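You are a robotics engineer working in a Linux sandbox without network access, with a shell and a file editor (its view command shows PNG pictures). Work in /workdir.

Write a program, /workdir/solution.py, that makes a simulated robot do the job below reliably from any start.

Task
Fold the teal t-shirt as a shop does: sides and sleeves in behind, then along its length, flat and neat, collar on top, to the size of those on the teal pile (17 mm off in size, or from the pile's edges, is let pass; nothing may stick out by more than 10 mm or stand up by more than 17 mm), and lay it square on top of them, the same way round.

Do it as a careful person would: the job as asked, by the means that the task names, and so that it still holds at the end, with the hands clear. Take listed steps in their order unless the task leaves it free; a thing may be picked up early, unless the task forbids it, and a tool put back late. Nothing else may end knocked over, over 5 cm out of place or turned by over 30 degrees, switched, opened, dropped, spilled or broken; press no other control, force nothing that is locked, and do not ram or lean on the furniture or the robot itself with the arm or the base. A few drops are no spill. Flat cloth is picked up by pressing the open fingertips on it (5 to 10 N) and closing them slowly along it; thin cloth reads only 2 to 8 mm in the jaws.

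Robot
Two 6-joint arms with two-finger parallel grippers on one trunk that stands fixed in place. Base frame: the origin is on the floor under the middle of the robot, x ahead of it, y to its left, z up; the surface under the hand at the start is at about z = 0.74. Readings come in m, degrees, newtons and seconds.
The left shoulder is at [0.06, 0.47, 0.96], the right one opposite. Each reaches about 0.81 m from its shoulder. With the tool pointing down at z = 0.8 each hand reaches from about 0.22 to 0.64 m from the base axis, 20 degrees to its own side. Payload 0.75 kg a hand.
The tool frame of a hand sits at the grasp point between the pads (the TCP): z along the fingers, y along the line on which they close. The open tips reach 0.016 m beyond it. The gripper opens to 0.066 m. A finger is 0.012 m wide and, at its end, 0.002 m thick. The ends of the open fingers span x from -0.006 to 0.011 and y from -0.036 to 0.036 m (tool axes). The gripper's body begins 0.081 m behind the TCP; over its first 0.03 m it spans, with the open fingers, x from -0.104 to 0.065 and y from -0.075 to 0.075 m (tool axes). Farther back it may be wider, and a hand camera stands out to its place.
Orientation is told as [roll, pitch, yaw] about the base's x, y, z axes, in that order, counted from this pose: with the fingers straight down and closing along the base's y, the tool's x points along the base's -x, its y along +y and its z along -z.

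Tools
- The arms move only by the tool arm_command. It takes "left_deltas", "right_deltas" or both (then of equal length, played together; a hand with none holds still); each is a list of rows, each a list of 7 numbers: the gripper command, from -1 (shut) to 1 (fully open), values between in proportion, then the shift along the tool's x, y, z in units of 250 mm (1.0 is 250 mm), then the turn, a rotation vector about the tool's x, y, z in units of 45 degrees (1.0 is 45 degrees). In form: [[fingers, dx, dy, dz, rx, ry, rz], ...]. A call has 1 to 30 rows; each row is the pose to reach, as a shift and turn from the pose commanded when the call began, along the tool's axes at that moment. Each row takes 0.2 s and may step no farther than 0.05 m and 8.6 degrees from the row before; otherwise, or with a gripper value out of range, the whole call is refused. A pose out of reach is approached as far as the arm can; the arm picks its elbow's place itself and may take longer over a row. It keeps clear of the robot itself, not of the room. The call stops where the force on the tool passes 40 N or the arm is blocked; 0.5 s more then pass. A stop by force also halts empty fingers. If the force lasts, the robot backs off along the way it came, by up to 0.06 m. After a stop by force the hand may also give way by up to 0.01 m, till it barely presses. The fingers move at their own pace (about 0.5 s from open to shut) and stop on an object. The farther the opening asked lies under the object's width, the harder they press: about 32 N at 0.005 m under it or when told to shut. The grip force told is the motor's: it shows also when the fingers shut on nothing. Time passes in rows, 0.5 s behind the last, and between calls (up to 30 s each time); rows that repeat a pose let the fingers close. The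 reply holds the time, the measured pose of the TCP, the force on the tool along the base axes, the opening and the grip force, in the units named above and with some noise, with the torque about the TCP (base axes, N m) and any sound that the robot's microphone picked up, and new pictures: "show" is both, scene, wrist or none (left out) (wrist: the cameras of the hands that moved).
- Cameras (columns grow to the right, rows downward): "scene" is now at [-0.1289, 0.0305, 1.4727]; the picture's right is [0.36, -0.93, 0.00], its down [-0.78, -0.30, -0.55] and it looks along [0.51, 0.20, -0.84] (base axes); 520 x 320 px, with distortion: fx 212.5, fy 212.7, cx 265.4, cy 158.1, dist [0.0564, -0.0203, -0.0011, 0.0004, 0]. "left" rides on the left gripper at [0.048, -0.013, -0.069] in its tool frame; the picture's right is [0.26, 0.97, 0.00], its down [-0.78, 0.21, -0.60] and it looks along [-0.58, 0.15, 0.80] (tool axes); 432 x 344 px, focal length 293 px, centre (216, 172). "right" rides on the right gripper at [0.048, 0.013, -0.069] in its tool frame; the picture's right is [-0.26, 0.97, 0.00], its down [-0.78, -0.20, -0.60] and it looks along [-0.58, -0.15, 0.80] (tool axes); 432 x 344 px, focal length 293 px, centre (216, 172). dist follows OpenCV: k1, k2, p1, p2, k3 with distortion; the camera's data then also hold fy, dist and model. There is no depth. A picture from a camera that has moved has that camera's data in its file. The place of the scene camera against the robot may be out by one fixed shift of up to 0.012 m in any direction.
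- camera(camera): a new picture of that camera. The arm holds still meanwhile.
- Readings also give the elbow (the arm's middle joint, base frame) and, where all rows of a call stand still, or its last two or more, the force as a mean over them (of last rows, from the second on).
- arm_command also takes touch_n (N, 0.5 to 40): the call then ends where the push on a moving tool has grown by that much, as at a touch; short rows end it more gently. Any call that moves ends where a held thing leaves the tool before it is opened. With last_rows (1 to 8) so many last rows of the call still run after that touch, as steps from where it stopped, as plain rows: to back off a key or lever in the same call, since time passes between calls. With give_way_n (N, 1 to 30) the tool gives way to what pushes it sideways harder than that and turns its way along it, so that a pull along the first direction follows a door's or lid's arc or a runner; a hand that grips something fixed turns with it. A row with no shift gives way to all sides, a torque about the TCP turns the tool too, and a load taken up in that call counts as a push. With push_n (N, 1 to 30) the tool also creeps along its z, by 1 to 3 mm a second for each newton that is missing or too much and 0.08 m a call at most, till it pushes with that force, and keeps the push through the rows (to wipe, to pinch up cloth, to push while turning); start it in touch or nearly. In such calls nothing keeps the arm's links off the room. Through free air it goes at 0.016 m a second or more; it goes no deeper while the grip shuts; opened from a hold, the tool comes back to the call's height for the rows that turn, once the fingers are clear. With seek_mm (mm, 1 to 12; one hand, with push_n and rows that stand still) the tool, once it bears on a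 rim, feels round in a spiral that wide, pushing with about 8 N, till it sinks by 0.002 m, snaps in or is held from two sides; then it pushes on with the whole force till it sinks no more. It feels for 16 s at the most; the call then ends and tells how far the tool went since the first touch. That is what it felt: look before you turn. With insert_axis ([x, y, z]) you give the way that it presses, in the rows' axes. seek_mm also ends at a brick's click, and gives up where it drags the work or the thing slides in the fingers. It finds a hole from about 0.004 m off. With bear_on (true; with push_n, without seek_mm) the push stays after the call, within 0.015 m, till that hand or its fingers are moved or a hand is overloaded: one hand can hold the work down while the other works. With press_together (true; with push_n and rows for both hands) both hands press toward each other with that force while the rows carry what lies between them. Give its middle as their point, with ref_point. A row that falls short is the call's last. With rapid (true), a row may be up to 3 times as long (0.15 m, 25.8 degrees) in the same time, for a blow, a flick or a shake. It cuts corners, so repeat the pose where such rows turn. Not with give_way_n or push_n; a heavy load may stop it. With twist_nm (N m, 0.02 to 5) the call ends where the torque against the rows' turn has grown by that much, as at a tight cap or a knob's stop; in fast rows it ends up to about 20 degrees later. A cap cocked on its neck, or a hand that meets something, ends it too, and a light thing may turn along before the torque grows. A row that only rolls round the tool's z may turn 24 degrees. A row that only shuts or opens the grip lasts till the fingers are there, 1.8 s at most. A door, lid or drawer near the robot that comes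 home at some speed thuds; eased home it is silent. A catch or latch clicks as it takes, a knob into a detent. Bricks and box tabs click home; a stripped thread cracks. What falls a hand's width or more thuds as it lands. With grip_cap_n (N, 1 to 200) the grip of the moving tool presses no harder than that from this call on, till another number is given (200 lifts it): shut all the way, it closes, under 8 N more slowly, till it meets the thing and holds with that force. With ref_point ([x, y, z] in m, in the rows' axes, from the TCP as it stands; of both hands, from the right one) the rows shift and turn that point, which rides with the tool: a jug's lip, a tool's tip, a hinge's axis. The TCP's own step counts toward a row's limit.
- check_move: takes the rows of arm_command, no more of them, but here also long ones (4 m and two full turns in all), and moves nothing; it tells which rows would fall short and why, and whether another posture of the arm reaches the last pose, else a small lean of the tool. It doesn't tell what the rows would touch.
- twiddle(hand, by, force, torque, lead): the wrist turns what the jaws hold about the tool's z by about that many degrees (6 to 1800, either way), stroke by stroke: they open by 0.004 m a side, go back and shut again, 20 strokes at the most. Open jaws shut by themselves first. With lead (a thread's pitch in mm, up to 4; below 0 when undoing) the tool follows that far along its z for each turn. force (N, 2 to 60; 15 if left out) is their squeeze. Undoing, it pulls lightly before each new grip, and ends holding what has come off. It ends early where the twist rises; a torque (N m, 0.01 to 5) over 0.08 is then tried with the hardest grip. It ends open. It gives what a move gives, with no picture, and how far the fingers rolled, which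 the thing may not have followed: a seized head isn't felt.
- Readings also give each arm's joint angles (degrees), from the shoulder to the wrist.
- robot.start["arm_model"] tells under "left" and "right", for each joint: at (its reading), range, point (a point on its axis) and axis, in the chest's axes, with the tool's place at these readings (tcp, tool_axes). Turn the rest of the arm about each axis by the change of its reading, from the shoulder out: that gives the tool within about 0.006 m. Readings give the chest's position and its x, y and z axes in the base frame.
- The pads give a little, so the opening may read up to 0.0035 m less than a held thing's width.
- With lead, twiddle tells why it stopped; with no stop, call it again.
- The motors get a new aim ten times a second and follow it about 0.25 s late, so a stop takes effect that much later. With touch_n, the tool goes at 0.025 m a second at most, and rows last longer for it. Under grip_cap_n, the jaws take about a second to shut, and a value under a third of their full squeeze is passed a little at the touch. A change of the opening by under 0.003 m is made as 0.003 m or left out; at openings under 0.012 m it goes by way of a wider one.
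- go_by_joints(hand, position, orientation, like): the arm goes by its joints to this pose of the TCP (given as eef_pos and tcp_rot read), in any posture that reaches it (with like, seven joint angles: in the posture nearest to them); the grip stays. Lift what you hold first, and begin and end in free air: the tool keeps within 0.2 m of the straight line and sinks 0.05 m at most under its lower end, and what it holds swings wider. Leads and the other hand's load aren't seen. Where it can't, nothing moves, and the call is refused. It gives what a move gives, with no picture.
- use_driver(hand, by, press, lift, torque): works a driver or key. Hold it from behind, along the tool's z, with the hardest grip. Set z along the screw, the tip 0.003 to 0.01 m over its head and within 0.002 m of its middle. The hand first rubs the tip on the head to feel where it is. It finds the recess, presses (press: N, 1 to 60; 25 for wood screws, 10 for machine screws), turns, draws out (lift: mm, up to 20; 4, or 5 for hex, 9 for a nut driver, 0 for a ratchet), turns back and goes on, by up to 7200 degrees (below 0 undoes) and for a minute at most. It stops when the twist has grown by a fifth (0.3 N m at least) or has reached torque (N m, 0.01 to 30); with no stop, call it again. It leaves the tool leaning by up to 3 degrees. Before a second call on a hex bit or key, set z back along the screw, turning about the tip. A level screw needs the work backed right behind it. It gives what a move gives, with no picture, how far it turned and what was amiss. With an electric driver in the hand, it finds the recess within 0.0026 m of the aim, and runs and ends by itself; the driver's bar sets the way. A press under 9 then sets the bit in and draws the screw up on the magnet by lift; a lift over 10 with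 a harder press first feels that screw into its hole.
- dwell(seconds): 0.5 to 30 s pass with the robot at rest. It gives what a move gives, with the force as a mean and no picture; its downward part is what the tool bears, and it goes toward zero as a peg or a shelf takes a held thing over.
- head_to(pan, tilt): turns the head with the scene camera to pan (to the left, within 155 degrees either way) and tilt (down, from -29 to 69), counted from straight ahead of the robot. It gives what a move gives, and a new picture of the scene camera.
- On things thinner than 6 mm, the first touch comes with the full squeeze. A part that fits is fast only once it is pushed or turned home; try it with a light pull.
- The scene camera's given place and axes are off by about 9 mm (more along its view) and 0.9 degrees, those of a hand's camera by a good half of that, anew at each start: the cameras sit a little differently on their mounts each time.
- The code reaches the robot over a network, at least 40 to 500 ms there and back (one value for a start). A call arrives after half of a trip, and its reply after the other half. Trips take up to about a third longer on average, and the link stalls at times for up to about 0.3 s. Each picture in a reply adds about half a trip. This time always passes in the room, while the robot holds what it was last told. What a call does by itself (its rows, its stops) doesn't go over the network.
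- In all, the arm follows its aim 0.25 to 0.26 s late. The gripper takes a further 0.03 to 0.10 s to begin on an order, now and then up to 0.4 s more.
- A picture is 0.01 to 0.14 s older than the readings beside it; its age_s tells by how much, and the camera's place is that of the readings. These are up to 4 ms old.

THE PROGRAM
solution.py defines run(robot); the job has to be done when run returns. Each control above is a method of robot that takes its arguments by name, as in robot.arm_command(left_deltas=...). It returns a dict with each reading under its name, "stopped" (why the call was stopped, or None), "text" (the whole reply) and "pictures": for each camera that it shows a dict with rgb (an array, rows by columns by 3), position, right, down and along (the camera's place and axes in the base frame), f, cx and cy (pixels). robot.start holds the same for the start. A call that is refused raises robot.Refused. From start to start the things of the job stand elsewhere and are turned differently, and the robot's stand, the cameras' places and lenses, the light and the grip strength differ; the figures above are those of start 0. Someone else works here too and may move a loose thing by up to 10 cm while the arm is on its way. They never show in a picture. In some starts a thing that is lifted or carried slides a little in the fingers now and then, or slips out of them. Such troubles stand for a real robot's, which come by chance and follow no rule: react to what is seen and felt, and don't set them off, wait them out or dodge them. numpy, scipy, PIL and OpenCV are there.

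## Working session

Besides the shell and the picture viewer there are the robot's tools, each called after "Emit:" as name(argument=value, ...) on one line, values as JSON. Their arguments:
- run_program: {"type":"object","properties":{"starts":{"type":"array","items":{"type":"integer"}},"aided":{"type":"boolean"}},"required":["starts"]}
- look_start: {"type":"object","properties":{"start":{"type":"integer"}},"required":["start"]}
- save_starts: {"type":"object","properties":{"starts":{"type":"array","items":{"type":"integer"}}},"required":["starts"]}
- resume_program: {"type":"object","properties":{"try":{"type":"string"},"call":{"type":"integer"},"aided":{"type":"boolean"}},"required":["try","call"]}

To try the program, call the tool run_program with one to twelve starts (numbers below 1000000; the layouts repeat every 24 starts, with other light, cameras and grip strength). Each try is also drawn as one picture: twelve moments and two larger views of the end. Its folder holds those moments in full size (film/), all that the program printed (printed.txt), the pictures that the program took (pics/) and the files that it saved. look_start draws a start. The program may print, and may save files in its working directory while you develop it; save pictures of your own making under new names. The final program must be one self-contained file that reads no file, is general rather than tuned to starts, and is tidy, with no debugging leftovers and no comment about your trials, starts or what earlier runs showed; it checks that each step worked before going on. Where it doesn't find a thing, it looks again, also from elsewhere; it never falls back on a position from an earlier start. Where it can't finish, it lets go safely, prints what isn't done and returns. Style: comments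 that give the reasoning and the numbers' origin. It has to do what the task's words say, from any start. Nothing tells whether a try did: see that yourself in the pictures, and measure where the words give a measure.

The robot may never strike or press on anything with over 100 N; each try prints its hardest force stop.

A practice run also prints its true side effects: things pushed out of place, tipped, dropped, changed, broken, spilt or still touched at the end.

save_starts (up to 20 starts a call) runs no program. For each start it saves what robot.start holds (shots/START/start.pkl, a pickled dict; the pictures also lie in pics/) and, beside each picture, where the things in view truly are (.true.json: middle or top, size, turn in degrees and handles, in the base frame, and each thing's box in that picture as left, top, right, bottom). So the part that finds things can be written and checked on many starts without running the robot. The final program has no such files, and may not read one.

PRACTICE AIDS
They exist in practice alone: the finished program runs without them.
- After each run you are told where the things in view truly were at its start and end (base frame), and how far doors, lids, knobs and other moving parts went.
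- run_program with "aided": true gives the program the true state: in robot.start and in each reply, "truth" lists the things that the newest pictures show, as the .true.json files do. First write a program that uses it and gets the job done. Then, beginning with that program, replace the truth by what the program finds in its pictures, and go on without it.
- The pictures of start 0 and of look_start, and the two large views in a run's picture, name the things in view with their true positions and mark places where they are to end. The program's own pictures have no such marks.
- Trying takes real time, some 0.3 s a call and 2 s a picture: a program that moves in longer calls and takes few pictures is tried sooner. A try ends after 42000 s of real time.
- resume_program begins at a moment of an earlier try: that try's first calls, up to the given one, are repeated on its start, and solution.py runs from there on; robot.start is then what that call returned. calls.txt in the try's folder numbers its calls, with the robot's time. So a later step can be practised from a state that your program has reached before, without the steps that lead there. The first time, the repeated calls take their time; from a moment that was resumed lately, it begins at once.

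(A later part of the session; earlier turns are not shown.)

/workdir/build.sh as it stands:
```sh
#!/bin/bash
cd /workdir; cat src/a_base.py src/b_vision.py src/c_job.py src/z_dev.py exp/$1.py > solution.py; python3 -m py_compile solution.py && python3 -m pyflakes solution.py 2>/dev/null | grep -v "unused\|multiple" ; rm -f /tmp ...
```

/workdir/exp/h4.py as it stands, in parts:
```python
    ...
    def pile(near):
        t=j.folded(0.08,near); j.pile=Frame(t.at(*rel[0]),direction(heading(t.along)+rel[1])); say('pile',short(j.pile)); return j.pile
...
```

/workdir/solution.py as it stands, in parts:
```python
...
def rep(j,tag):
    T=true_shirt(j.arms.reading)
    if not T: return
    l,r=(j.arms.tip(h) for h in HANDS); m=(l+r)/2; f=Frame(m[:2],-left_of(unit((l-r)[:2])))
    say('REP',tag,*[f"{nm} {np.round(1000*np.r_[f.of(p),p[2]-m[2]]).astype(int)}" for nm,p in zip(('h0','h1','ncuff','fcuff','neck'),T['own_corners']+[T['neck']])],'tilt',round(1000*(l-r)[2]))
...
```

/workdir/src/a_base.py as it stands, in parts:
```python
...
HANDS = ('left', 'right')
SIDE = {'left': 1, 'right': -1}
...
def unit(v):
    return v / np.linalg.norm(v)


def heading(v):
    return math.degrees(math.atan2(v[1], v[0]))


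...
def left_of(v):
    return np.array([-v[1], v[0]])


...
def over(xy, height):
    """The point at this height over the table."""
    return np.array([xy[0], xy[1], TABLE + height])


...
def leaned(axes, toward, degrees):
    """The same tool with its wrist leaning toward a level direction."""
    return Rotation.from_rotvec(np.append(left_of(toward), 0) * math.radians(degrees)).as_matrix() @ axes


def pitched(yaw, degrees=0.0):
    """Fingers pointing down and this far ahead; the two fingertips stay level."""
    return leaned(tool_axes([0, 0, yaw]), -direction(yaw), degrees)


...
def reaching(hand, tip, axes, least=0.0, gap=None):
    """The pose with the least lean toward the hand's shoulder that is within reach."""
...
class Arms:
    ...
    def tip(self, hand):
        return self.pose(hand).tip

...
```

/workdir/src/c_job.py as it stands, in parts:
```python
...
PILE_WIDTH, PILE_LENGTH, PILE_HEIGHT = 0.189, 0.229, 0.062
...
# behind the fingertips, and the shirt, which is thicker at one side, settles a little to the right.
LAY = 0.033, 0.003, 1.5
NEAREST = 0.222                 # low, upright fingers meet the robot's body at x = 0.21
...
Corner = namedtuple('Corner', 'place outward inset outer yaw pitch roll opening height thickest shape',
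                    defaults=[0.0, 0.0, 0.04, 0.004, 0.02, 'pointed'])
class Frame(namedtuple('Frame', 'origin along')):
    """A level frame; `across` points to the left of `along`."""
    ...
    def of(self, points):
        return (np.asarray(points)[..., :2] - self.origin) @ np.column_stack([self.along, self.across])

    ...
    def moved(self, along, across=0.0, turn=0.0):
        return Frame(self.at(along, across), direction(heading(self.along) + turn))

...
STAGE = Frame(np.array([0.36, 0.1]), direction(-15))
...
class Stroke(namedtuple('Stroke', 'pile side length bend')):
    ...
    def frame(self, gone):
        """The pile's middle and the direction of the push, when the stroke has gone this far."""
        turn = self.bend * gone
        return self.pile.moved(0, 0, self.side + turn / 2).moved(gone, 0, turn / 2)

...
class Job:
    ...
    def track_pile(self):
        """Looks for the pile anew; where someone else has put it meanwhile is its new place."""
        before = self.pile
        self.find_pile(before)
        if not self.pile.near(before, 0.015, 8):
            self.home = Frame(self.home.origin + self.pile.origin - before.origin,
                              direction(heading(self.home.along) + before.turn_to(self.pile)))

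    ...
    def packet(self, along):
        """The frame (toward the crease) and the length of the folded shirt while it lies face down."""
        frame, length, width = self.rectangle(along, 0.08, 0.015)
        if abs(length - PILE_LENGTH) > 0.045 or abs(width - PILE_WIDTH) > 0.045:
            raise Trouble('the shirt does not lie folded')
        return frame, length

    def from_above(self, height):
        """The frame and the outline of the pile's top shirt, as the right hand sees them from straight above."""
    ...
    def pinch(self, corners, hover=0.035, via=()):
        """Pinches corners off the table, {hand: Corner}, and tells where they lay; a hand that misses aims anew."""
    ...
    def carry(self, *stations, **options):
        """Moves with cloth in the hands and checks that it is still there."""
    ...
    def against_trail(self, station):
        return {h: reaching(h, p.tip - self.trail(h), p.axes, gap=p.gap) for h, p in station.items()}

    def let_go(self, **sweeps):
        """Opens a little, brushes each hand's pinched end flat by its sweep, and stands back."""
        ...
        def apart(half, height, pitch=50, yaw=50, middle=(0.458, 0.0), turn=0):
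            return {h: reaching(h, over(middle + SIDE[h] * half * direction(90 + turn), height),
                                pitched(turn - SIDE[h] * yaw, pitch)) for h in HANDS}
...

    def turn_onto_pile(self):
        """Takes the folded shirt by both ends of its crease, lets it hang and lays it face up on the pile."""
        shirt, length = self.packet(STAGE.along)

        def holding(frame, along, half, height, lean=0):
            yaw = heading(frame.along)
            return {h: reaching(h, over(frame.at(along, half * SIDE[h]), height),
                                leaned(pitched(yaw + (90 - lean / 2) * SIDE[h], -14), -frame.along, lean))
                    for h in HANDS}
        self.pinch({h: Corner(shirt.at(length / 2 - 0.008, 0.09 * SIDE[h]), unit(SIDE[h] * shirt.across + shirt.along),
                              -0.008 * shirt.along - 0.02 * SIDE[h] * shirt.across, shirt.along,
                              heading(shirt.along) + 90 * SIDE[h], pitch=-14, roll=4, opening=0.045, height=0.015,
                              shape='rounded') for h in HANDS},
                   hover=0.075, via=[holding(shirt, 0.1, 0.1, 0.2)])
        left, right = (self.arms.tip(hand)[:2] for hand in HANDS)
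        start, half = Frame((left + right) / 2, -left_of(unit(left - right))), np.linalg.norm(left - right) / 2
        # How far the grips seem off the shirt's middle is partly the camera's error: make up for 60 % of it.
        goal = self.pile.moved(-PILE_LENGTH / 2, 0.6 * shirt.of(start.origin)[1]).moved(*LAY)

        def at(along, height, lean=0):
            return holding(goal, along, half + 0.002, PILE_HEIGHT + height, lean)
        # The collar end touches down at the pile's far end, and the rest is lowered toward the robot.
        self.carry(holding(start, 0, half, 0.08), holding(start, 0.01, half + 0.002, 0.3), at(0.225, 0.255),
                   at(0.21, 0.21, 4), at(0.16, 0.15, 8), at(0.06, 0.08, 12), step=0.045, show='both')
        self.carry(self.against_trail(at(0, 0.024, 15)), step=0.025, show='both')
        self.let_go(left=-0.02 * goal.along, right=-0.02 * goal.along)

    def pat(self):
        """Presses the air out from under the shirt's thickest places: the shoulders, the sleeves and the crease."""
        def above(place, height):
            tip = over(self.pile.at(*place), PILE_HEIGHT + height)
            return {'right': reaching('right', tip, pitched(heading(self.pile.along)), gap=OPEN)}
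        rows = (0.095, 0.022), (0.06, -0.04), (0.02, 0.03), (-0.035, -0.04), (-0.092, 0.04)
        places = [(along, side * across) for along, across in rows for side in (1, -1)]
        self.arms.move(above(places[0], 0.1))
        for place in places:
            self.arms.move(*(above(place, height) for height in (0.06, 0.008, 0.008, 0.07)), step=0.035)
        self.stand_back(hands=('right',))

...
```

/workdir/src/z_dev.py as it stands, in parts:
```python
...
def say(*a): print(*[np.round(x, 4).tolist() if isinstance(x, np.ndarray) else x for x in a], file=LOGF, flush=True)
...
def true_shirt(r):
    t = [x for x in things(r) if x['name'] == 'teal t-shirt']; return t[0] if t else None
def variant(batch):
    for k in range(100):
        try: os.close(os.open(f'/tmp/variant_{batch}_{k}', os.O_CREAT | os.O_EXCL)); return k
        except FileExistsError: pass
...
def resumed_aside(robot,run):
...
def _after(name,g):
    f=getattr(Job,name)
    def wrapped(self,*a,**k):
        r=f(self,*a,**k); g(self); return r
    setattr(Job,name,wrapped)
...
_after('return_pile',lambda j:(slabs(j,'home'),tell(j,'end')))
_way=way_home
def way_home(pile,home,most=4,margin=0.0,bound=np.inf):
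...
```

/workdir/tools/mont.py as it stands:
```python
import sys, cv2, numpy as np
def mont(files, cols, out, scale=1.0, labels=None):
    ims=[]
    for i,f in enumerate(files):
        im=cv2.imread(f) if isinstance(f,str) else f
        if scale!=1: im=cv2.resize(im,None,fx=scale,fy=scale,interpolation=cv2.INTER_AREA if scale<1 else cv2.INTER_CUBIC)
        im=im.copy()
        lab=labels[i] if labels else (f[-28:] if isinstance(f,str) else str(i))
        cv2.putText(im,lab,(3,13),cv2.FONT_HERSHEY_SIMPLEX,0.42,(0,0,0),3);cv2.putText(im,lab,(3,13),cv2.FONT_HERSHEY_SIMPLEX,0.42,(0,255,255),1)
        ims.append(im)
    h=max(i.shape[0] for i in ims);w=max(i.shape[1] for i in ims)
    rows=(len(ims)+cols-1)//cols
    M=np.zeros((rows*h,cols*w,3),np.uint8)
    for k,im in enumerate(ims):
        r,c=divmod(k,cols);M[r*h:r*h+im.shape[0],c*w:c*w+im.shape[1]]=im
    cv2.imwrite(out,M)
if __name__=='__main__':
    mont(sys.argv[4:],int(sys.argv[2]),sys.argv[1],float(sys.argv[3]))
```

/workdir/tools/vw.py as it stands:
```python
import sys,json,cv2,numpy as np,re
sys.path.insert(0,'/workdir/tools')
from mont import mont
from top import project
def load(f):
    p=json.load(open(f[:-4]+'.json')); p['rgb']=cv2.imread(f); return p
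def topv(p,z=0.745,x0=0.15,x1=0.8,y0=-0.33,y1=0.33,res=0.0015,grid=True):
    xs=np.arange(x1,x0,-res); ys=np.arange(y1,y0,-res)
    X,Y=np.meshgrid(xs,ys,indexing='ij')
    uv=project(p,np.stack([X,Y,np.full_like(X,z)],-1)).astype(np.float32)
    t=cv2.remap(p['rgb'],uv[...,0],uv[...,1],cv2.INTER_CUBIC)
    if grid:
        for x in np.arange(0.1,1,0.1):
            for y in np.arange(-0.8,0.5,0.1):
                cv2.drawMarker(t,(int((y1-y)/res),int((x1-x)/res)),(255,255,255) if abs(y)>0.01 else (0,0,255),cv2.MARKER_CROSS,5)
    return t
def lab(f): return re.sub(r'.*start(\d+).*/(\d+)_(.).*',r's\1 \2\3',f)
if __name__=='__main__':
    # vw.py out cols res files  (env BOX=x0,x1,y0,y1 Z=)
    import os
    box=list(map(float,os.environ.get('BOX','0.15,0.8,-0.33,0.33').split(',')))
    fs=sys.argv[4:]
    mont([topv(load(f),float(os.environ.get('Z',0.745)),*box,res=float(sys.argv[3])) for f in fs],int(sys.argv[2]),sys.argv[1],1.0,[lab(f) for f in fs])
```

```bash
cd /workdir; grep "REP\|TELL\|pinch!" -A0 runs/093_start271/log.txt; grep -A2 "pinch!" runs/093_start271/log.txt; tail -3 runs/093_start271/log.txt | head -1; ls -la runs/093_start271; python3 tools/pics.py /tmp/a.png 4 0.9 093 'r:look_down,r:pinch!,r:carry'
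```

```text
[13] job.turn_onto_pile.pinch! both t=327.9 real=71  
--
REP pinched h0 [-159   24   -2] h1 [-172   -4   -1] ncuff [-108   64    0] fcuff [-115  -56   14] neck [-182  -13   -5] tilt 5
--
REP 0 h0 [-145   27  -53] h1 [-159    0  -54] ncuff [-94  68 -53] fcuff [-104  -53  -38] neck [-167  -10  -57] tilt 6
--
REP 1 h0 [ -40   34 -155] h1 [ -60    6 -161] ncuff [ -12   72 -118] fcuff [ -32  -48 -122] neck [ -64   -2 -163] tilt 7
--
REP 2 h0 [ -21   38 -168] h1 [ -19  -30 -193] ncuff [   2   69 -129] fcuff [ -13  -45 -136] neck [  16   -1 -199] tilt 11
--
REP 3 h0 [ -21   -3 -174] h1 [  -2  -60 -186] ncuff [   3   46 -140] fcuff [  -3  -63 -128] neck [  44  -24 -191] tilt -9
--
REP 4 h0 [ -36   27 -169] h1 [ -22  -37 -194] ncuff [  -3   68 -134] fcuff [ -14  -43 -134] neck [  30    7 -193] tilt 9
--
REP 5 h0 [  35   22 -138] h1 [  35  -56 -162] ncuff [  44   53 -132] fcuff [  17  -55 -120] neck [  56  -16 -187] tilt -2
--
REP 6 h0 [123  16 -66] h1 [137 -72 -83] ncuff [127  44 -64] fcuff [ 95 -62 -56] neck [ 149  -30 -102] tilt -6
--
REP down h0 [144  24  -9] h1 [173 -65 -12] ncuff [139  51  -4] fcuff [121 -56 -12] neck [184 -21 -22] tilt 1
--
TELL laid [0.378, -0.182, 0.792] -88.0 [[-94, 83, 23], [-99, -83, 24], [120, -74, 7], [111, 66, 6]] 0.84
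[13] job.turn_onto_pile.pinch! both t=327.9 real=71  
     left tip [0.4796, 0.1059, 0.7489] [4.9, 14.1, 76.9] err [-10, -3, -8] F [-1.7, 0.5, 6.1] gap 0.0077  
     right tip [0.4386, -0.0058, 0.7444] [-4.0, 14.0, -105.8] err [7, -1, -11] F [-0.1, 1.5, 8.4] gap 0.0079  
[27] job.from_above.stand_back right t=367.5 real=357  
total 3888
drwxr-xr-x   4 agent agent    4096 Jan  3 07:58 .
drwxr-xr-x 354 agent agent   12288 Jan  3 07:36 ..
-rw-r--r--   1 agent agent    2758 Jan  1  1970 calls.txt
drwxr-xr-x   2 agent agent    4096 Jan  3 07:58 film
-rw-r--r--   1 agent agent 1414414 Jan  1  1970 film.png
-rw-r--r--   1 agent agent 2433517 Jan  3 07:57 log.pkl
-rw-r--r--   1 agent agent   10947 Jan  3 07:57 log.txt
drwxr-xr-x   2 agent agent    4096 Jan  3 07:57 pics
-rw-r--r--   1 agent agent       0 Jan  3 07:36 printed.txt
-rw-r--r--   1 agent agent   78486 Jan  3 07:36 solution.py
-rw-r--r--   1 agent agent     509 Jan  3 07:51 state.pkl
```

View /tmp/a.png

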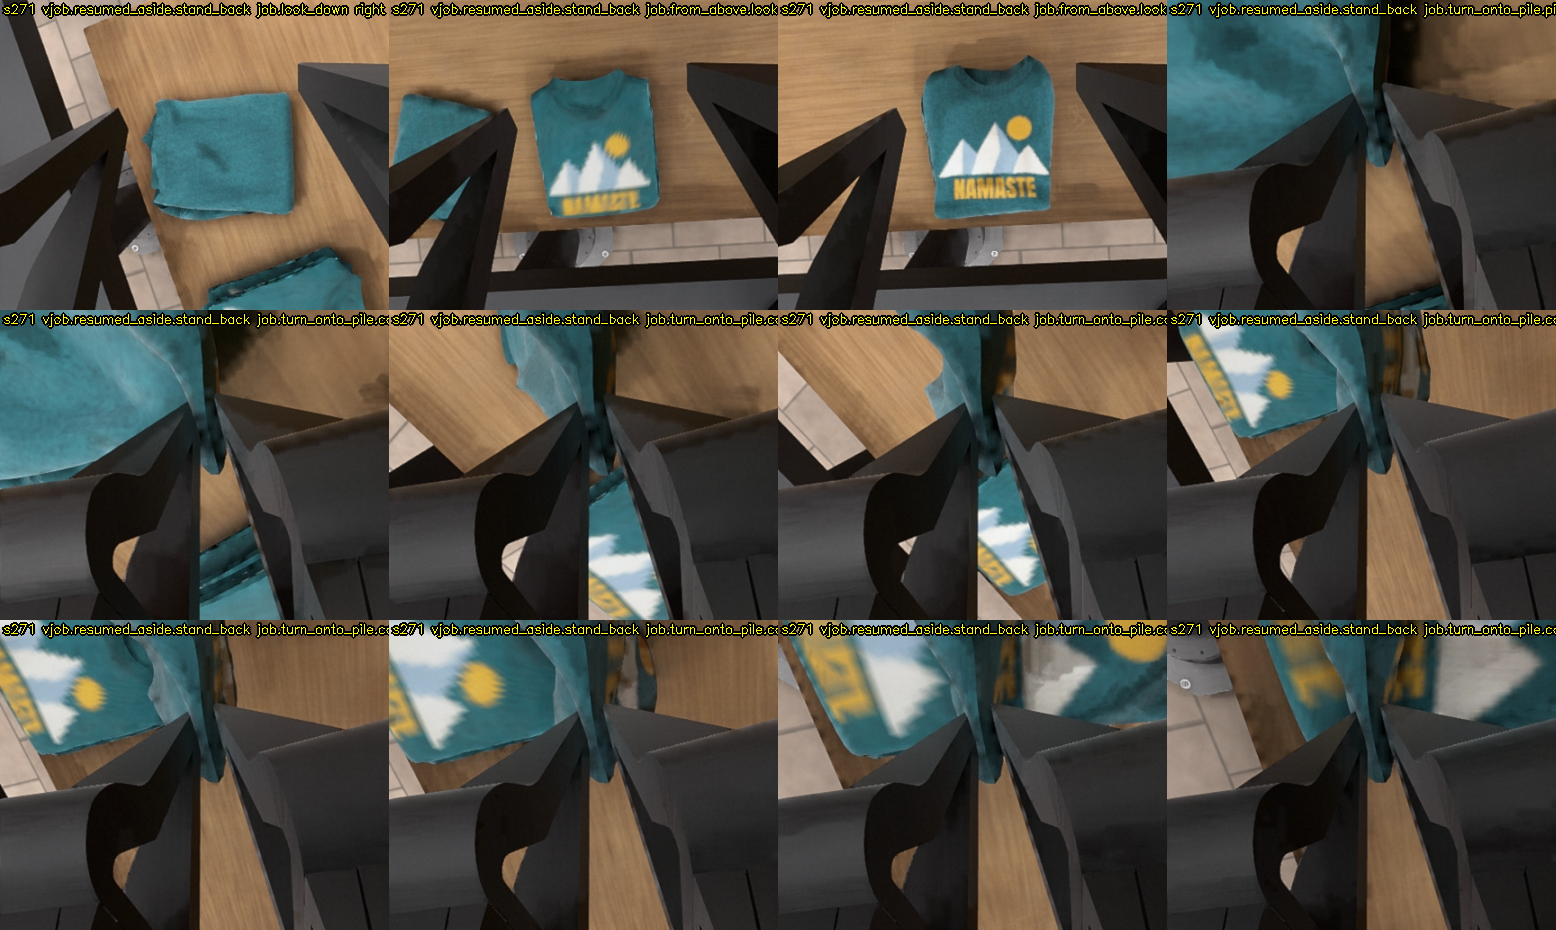

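```bash
cd /workdir && grep -A2 "carry" runs/093_start271/log.txt | cut -c1-130; CROP=180,70,380,230 python3 tools/pics.py /tmp/a.png 4 2 093 's:carry'
```

```text
[14] job.turn_onto_pile.carry both t=329.7 real=96  
     left tip [0.4783, 0.1091, 0.8026] [1.4, 13.6, 70.5] err [-1, 3, -17] F [2.8, -2.0, -0.8] gap 0.0074  
     right tip [0.4379, -0.0129, 0.7961] [-0.9, 11.5, -109.9] err [-1, -7, -24] F [1.1, 2.5, -0.8] gap 0.007  
--
[15] job.turn_onto_pile.carry both t=331.5 real=122  
     left tip [0.4774, 0.1072, 0.9091] [2.2, 13.3, 69.7] err [-7, 3, -21] F [-0.5, 0.3, -1.7] gap 0.0074  
     right tip [0.4407, -0.0109, 0.9017] [-0.7, 11.3, -109.5] err [-3, -3, -28] F [0.0, -0.1, -1.1] gap 0.007  
--
[16] job.turn_onto_pile.carry both t=333.4 real=145  
     left tip [0.4849, 0.1005, 1.0257] [-6.3, 15.7, 67.3] err [-5, -4, -14] F [-2.7, 2.4, -1.4] gap 0.0074  
     right tip [0.4475, -0.0101, 1.015] [2.2, 18.8, -109.0] err [0, 1, -25] F [-0.7, -0.7, 0.2] gap 0.007  
--
[17] job.turn_onto_pile.carry both t=335.9 real=174  
     left tip [0.514, -0.1179, 1.042] [-40.9, 48.2, 69.0] err [-6, -3, -15] F [-3.4, 3.6, -1.8] gap 0.0072  
     right tip [0.525, -0.2381, 1.0511] [-1.1, 13.3, -87.6] err [-2, -1, -6] F [-4.6, -1.6, -1.7] gap 0.007  
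--
[18] job.turn_onto_pile.carry both t=337.5 real=195  
     left tip [0.5034, -0.1187, 1.0087] [-36.3, 42.5, 73.4] err [-2, -3, -3] F [0.7, -0.7, -0.6] gap 0.0072  
     right tip [0.5148, -0.2427, 0.9996] [2.0, 13.3, -84.6] err [3, -4, -12] F [3.0, 1.4, 0.2] gap 0.007  
--
[19] job.turn_onto_pile.carry both t=339.4 real=217  
     left tip [0.4502, -0.1198, 0.9398] [-24.3, 30.7, 80.3] err [-5, -2, -12] F [-2.0, 2.8, -0.6] gap 0.0072  
     right tip [0.4655, -0.2457, 0.9418] [6.5, 12.9, -81.9] err [4, -5, -10] F [2.7, 0.7, -0.6] gap 0.007  
--
[20] job.turn_onto_pile.carry both t=341.3 real=244  
     left tip [0.3526, -0.1232, 0.8748] [-16.0, 17.2, 82.6] err [-3, 0, -7] F [1.0, -0.9, -0.1] gap 0.0072  
     right tip [0.3656, -0.249, 0.8803] [11.1, 11.7, -78.3] err [4, -3, -2] F [1.2, 1.4, -0.1] gap 0.007  
--
[21] job.turn_onto_pile.carry both t=343.4 real=275  
     left tip [0.2983, -0.1252, 0.829] [-15.7, 11.0, 81.9] err [0, 2, -3] F [1.1, -0.3, 0.1] gap 0.0072  
     right tip [0.3027, -0.251, 0.8275] [14.5, 10.9, -76.5] err [4, -4, 0] F [2.1, 0.8, 1.2] gap 0.007  
```

View /tmp/a.png

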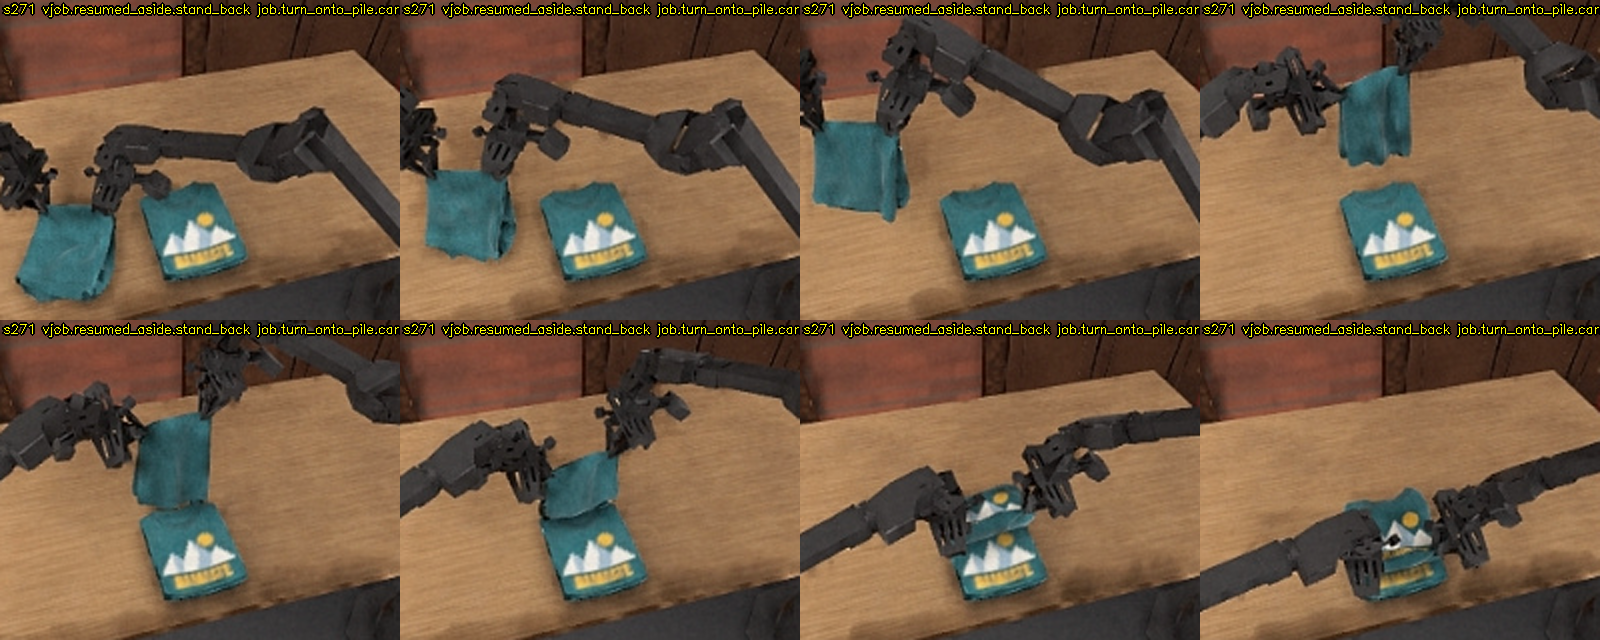

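```bash
cd /workdir && python3 - <<'EOF'
p='src/c_job.py'; s=open(p).read()
old=s[s.index("    def turn_onto_pile(self):"):s.index("    def pat(self):")]
new='''    def turn_onto_pile(self):
        """Takes the folded shirt by both ends of its crease, lets it hang and lays it face up on the pile."""
        shirt, length = self.packet(STAGE.along)
        # The hands lean apart. The left one has to lean far to reach the pile, and does so from the first.
        pitch = {'left': -28, 'right': -12}

        def holding(frame, along, half, height, lean=0):
            yaw = heading(frame.along)
            return {h: reaching(h, over(frame.at(along, half * SIDE[h]), height),
                                leaned(pitched(yaw + (90 - lean / 2) * SIDE[h], pitch[h]), -frame.along, lean))
                    for h in HANDS}
        self.pinch({h: Corner(shirt.at(length / 2 - 0.008, 0.09 * SIDE[h]), unit(SIDE[h] * shirt.across + shirt.along),
                              -0.008 * shirt.along - 0.02 * SIDE[h] * shirt.across, shirt.along,
                              heading(shirt.along) + 90 * SIDE[h], pitch[h], roll=4, opening=0.045, height=0.015,
                              shape='rounded') for h in HANDS},
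                   hover=0.075, via=[holding(shirt, 0.1, 0.1, 0.2)])
        left, right = (self.arms.tip(hand)[:2] for hand in HANDS)
        start, half = Frame((left + right) / 2, -left_of(unit(left - right))), np.linalg.norm(left - right) / 2
        # How far the grips seem off the shirt's middle is partly the camera's error: make up for 60 % of it.
        goal = self.pile.moved(-PILE_LENGTH / 2, 0.6 * shirt.of(start.origin)[1]).moved(*LAY)

        def at(along, height, lean):
            return holding(goal, along, half + 0.002, PILE_HEIGHT + height, lean)
        # Slowly, or the sides swing open.
        self.carry(holding(start, 0, half, 0.08), holding(start, 0, half + 0.002, 0.31), step=0.04)
        self.carry(at(0.2, 0.245, 18), step=0.016, show='both')
        # The collar end touches down at the pile's far end, and the rest is lowered toward the robot.
        # A hand that sags by 1 mm more than the other would shift that end by 1.5 mm.
        for along, height in (0.205, 0.205), (0.18, 0.175), (0.14, 0.135), (0.09, 0.095), (0.04, 0.06), (0, 0.024):
            self.carry(self.against_trail(at(along, height, 15 + 15 * along)), step=0.02, show='both')
        self.let_go(left=-0.02 * goal.along, right=-0.02 * goal.along)

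'''
s=s.replace(old,new).replace("LAY = 0.033, 0.003, 1.5","LAY = 0.033, 0.003, 0.5")
open(p,'w').write(s)
p='src/z_dev.py'; s=open(p).read()
s=s.replace("_way=way_home","""def rep(j):
    T=true_shirt(j.arms.reading); f=inspect.currentframe().f_back.f_back
    if not T or f.f_code.co_name!='turn_onto_pile': return
    l,r=(j.arms.tip(h) for h in HANDS); m=(l+r)/2; f=Frame(m[:2],-left_of(unit((l-r)[:2])))
    say('REP',*[f"{nm} {np.round(1000*np.r_[f.of(p),p[2]-m[2]]).astype(int)}" for nm,p in zip(('h0','h1','c0','c1','neck'),T['own_corners']+[T['neck']])],'tilt',round(1000*(l-r)[2]),'span',round(1000*np.linalg.norm(l-r)),'head',round(heading(f.along),1))
_after('carry',rep); _after('pinch',rep)
_way=way_home""")
open(p,'w').write(s)
EOF
cat > exp/w1.py <<'EOF'
def job(robot):
    j,s=resumed_aside(robot,'089'); v=variant('w1'); say('variant',v)
    j.from_above(PILE_HEIGHT); j.track_pile()
    j.turn_onto_pile(); j.from_above(PILE_HEIGHT+0.013)
EOF
./build.sh w1; cat tools/dry8.py | head -60
```

```text
import sys; sys.path.insert(0,'tools')
src=open('tools/dry.py').read()
exec(src[:src.index('def go(')].replace("len(sys.argv)>2","False").replace("exec(re.match(r'P=.*'","(lambda *a:0)(re.match(r''").replace("open(f'exp/{sys.argv[1]}.py').read()","''"))
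(nf,nh),(w,wh)=NEAR_FOLD,STRIP
HALF=[(0,0.05),(0.03,0.16),(0.095,0.245),(0.17,0.2),(0.15,0.1625),(0.44,0.1625),(0.44,-nh+0.01),(0.02,-nf+0.01),(0,-0.05)]
STR=[(0,0.05),(0.02,w/2),(0.22,w/2),(0.43,wh/2),(0.43,-wh/2),(0.22,-w/2),(0.02,-w/2),(0,-0.05)]
PKG=[(0,0.05),(0.02,w/2+0.008),(0.225,w/2+0.008),(0.225,-w/2-0.008),(0.02,-w/2-0.008),(0,-0.05)]
M=Mock(); M.v=True
for home in (Frame(np.array([0.35,-0.5]),direction(20)),Frame(np.array([0.58,-0.6]),direction(-33)),Frame(np.array([0.58,-0.63]),direction(33)),Frame(np.array([0.33,-0.6]),direction(33)),Frame(np.array([0.33,-0.4]),direction(-33)),Frame(np.array([0.475,-0.495]),direction(-30))):
    j=Job(M); j.pile=j.home=home; j.stand_back(); j.corner_close_up=lambda h,c:c.place
    out=[None]; pile=[home]; j.shirt=lambda *a:out[0]; j.folded=lambda *a:pile[0]
    j.arms.move({'left': reaching('left', over((0.31, 0.03), 0.24), pitched(-66), 25,0.003),'right': reaching('right', over((0.56, -0.14), 0.18), pitched(0), 25,0.003)}); j.lay_crosswise(); j.stand_back()
    out[0]=poly(Frame(np.array([0.4,0.17]),direction(-88)),HALF); j.smooth(*j.body_frame(j.shirt()))
    out[0]=poly(Frame(np.array([0.365,0.35]),direction(-90)),HALF); j.fold_far_side()
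    out[0]=poly(Frame(np.array([0.365,0.345]),direction(-90)),STR)
    carry=j.carry
    def c2(*a,**k): carry(*a,**k); out[0]=poly(Frame(np.array([0.365,0.1]),direction(-90)),PKG)
    j.carry=c2; j.fold_length(); j.carry=carry
    def slide(w0,w1,h,*a,**k):
        if h<0.05: out[0]=poly(Frame(STAGE.at(-0.112,0),STAGE.along),PKG)
        else: pile[0]=w1 if len(a)>1 else BENCH
        return Job.slide(j,w0,w1,h,*a,**k)
    def true_up():
        s=Stroke(j.pile,-90,0.06,0); print(np.round(j.pile.origin,2),s.possible(0),end=' '); j.push_pile(s)
    j.true_up=true_up
    j.slide=slide; j.stage(); j.fetch_pile(); print(); j.look_down(BENCH.moved(0,0,-90),0.062); j.stand_back(); j.turn_onto_pile(); j.pat()
    def fp(near):
        fr=inspect.currentframe().f_back; j.pile=fr.f_locals["stroke"].end()
    j.find_pile=fp; j.return_pile()
    M.v=False
for t,w in M.worst.items(): print(f'{t:50s}',{k:round(float(v),3) for k,v in w.items()})
```

Emit:
resume_program(try="089_start271", call=94, aided=true)

```text
start 271: the program ran to its end; ended at 357 s after 24 calls; force stops 0; side effects: tee pile was pushed out of place; picture: runs/094_start271/film.png
truly, at the start (base frame, m): teal t-shirt middle [0.464, -0.069, 0.768], its own corners (two of the hem, then the upper outer ends) [[0.412, -0.03, 0.742], [0.407, -0.121, 0.742], [0.425, -0.158, 0.741], [0.454, 0.023, 0.741]], the middle of its top edge [0.549, -0.125, 0.742], 20% lying open; folded teal t-shirt middle [0.427, -0.647, 0.792], turned -112.0 degrees; folded teal t-shirt middle [0.426, -0.655, 0.771], turned -110.0 degrees; folded teal t-shirt middle [0.433, -0.649, 0.75], turned -113.0 degrees
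truly, at the end (base frame, m): teal t-shirt middle [0.378, -0.184, 0.817], its own corners (two of the hem, then the upper outer ends) [[0.459, -0.147, 0.816], [0.471, -0.227, 0.818], [0.434, -0.131, 0.827], [0.426, -0.231, 0.815]], the middle of its top edge [0.484, -0.194, 0.807], 26% lying open; folded teal t-shirt middle [0.378, -0.182, 0.792], turned -88.0 degrees
```

```bash
cd /workdir; grep "REP\|TELL\|close_up\|MISHAP" runs/094_start271/log.txt; grep -A2 "pinch\|carry" runs/094_start271/log.txt | cut -c1-200; python3 tools/y7.py 093,094 last; cp /tmp/a.png /tmp/b.png; CROP=180,70,380,230 python3 tools/pics.py /tmp/a.png 4 2 094 's:pinch!,s:carry'
```

```text
  > corner_close_up left [0.4971, 0.1453] -> [0.4934 0.1302]
  > corner_close_up right [0.453, -0.0292] -> [ 0.4431 -0.0326]
REP h0 [-159   19   -3] h1 [-170  -10   -2] c0 [-109   61   -1] c1 [-112  -61   12] neck [-179  -20   -6] tilt 7 span 126 head -21.5
REP h0 [  -7   44 -172] h1 [ -12  -25 -189] c0 [   9   64 -130] c1 [  -8  -46 -136] neck [  21  -10 -195] tilt 7 span 128 head -18.2
REP h0 [  -3   24 -179] h1 [  -6  -48 -191] c0 [   7   51 -139] c1 [  -5  -56 -136] neck [  24  -24 -195] tilt -5 span 130 head 4.8
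REP h0 [   1   18 -182] h1 [  -5  -56 -189] c0 [  11   43 -142] c1 [  -1  -61 -134] neck [  29  -34 -193] tilt -11 span 127 head 4.4
REP h0 [  11   30 -166] h1 [  12  -40 -169] c0 [  16   52 -140] c1 [  -7  -48 -134] neck [  30  -12 -194] tilt 5 span 134 head 1.2
REP h0 [  55   28 -135] h1 [  55  -41 -138] c0 [  60   49 -123] c1 [  28  -46 -116] neck [  78  -14 -173] tilt 2 span 131 head 2.4
REP h0 [101  34 -99] h1 [ 102  -37 -100] c0 [ 99  55 -84] c1 [ 73 -43 -80] neck [ 121  -10 -130] tilt 4 span 129 head 0.4
REP h0 [147  25 -39] h1 [149 -53 -43] c0 [130  46 -25] c1 [107 -53 -30] neck [162 -22 -62] tilt -20 span 135 head 3.7
REP h0 [157  36 -10] h1 [167 -46  -7] c0 [132  52   1] c1 [121 -48 -11] neck [181 -13 -17] tilt -5 span 133 head 1.8
TELL laid [0.378, -0.182, 0.792] -88.0 [[-94, 77, 19], [-98, -84, 29], [102, -85, 12], [99, 83, 13]] 0.842
[7] job.turn_onto_pile.pinch both t=312.2 real=11  
     left tip [0.4809, 0.1253, 0.8193] [5.3, 27.6, 78.1] err [-4, -3, -3] F [1.6, -0.1, 0.6] gap 0.066  
     right tip [0.4615, -0.02, 0.8178] [-3.8, 11.1, -106.2] err [11, -12, -4] F [0.9, 0.6, -0.1] gap 0.066  
--
[8] job.turn_onto_pile.pinch both t=313.8 real=14  
     left tip [0.4764, 0.1183, 0.7621] [6.2, 27.5, 78.5] err [-9, 0, -4] F [-1.8, 0.9, 1.7] gap 0.0446  
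     right tip [0.4379, -0.0094, 0.7639] [-4.0, 11.4, -105.5] err [8, -7, -4] F [1.1, 0.5, 1.7] gap 0.0449  
--
[9] job.turn_onto_pile.pinch both t=314.8 real=21  
     left tip [0.4805, 0.1151, 0.7503] [6.1, 27.6, 78.6] err [-10, -1, -5] F [-3.9, 1.7, 4.1] gap 0.0449  
     right tip [0.4371, -0.0116, 0.7512] [-3.9, 11.4, -105.5] err [4, -5, -3] F [0.7, 1.5, 1.3] gap 0.0449  
--
[10] job.turn_onto_pile.pinch! both t=318.2 real=56  
     left tip [0.482, 0.109, 0.7513] [5.6, 28.4, 78.5] err [-8, -7, -4] F [0.2, 1.4, 9.2] gap 0.0084  
     right tip [0.436, -0.0077, 0.7442] [-4.3, 11.8, -105.6] err [2, -2, -10] F [-1.4, 0.2, 8.6] gap 0.0072  
--
[11] job.turn_onto_pile.carry both t=321.2 real=87  
     left tip [0.476, 0.1121, 1.0409] [-1.6, 27.6, 67.0] err [-7, 1, -9] F [-3.5, 2.6, -2.1] gap 0.0074  
     right tip [0.4361, -0.0096, 1.034] [3.3, 19.4, -110.2] err [1, 0, -16] F [0.0, 2.4, 0.0] gap 0.0067  
--
[12] job.turn_onto_pile.carry both t=325.3 real=127  
     left tip [0.4897, -0.1142, 1.0332] [-44.0, 36.2, 61.2] err [-7, 1, -14] F [-3.2, 3.5, -1.7] gap 0.0072  
     right tip [0.5005, -0.2436, 1.0379] [16.5, 8.1, -76.1] err [-1, 1, -9] F [2.6, 1.8, 0.2] gap 0.0067  
--
[13] job.turn_onto_pile.carry both t=327.1 real=146  
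     left tip [0.4966, -0.1191, 1.0042] [-41.8, 35.0, 62.3] err [-11, -2, -15] F [-2.7, 4.2, -1.6] gap 0.0072  
     right tip [0.5063, -0.245, 1.0153] [17.9, 8.5, -75.7] err [0, 1, 0] F [0.3, -0.1, 0.3] gap 0.0067  
--
[14] job.turn_onto_pile.carry both t=329.1 real=168  
     left tip [0.481, -0.1149, 0.9718] [-35.0, 32.8, 66.6] err [-5, -1, -19] F [2.0, -4.8, -0.2] gap 0.0072  
     right tip [0.4838, -0.2486, 0.967] [16.5, 8.4, -76.0] err [2, -2, -10] F [1.5, 1.7, 0.2] gap 0.0067  
--
[15] job.turn_onto_pile.carry both t=331.0 real=189  
     left tip [0.436, -0.1163, 0.9392] [-25.2, 27.9, 71.6] err [-5, 1, -15] F [-2.6, 3.9, -0.9] gap 0.0072  
     right tip [0.4414, -0.2474, 0.937] [16.0, 8.5, -76.3] err [2, -2, -9] F [2.8, 1.5, -0.2] gap 0.0067  
--
[16] job.turn_onto_pile.carry both t=333.1 real=221  
     left tip [0.39, -0.1222, 0.9042] [-18.5, 23.5, 74.9] err [0, -1, -6] F [0.5, -0.8, 0.6] gap 0.0072  
     right tip [0.3909, -0.2513, 0.8998] [15.8, 8.5, -76.8] err [2, -4, -5] F [1.7, 0.8, -0.9] gap 0.0067  
--
[17] job.turn_onto_pile.carry both t=335.3 real=262  
     left tip [0.333, -0.1182, 0.8425] [-16.8, 22.7, 76.0] err [-4, 2, -25] F [2.7, -5.6, 0.2] gap 0.0072  
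     right tip [0.3415, -0.2515, 0.862] [15.0, 8.9, -77.2] err [2, -4, -5] F [1.9, 2.7, -1.2] gap 0.0067  
--
[18] job.turn_onto_pile.carry both t=337.2 real=291  
     left tip [0.3002, -0.1204, 0.8246] [-16.2, 22.9, 77.1] err [0, 5, -24] F [2.3, -4.4, -0.6] gap 0.0072  
     right tip [0.3044, -0.2529, 0.83] [15.4, 9.3, -77.5] err [5, -4, 0] F [0.9, 0.1, 0.2] gap 0.0067  
093 271 7 top -25 size [217 182] mid [-3 -2] over -1 print [0. 0. 0.] L [-14 -10 -10  -8  -7  -6  -6  -6 -33] R [ -8  -5  -5  -3  -3  -1  -2  -2 -34]
093 271 25 top 38 size [228 197] mid [  4 -10] over 14 print [ 25. -14.  -4.] L [ -7  -8 -12 -10  -9  -8  -6  -8 -16] R [-11  -7  -4   0   5  10  14  13   7]
094 271 4 top -25 size [218 182] mid [-2 -2] over -1 print [0. 0. 0.] L [-14 -10  -9  -7  -7  -5  -6  -6 -33] R [ -9  -5  -5  -3  -4  -1  -3  -2 -34]
094 271 22 top 40 size [224 201] mid [ 3 -7] over 13 print [ 24. -10.  -2.] L [-10  -8  -8  -8  -6  -4  -1  -1 -10] R [-8 -5 -5 -1  2  8 12 11  1]
```

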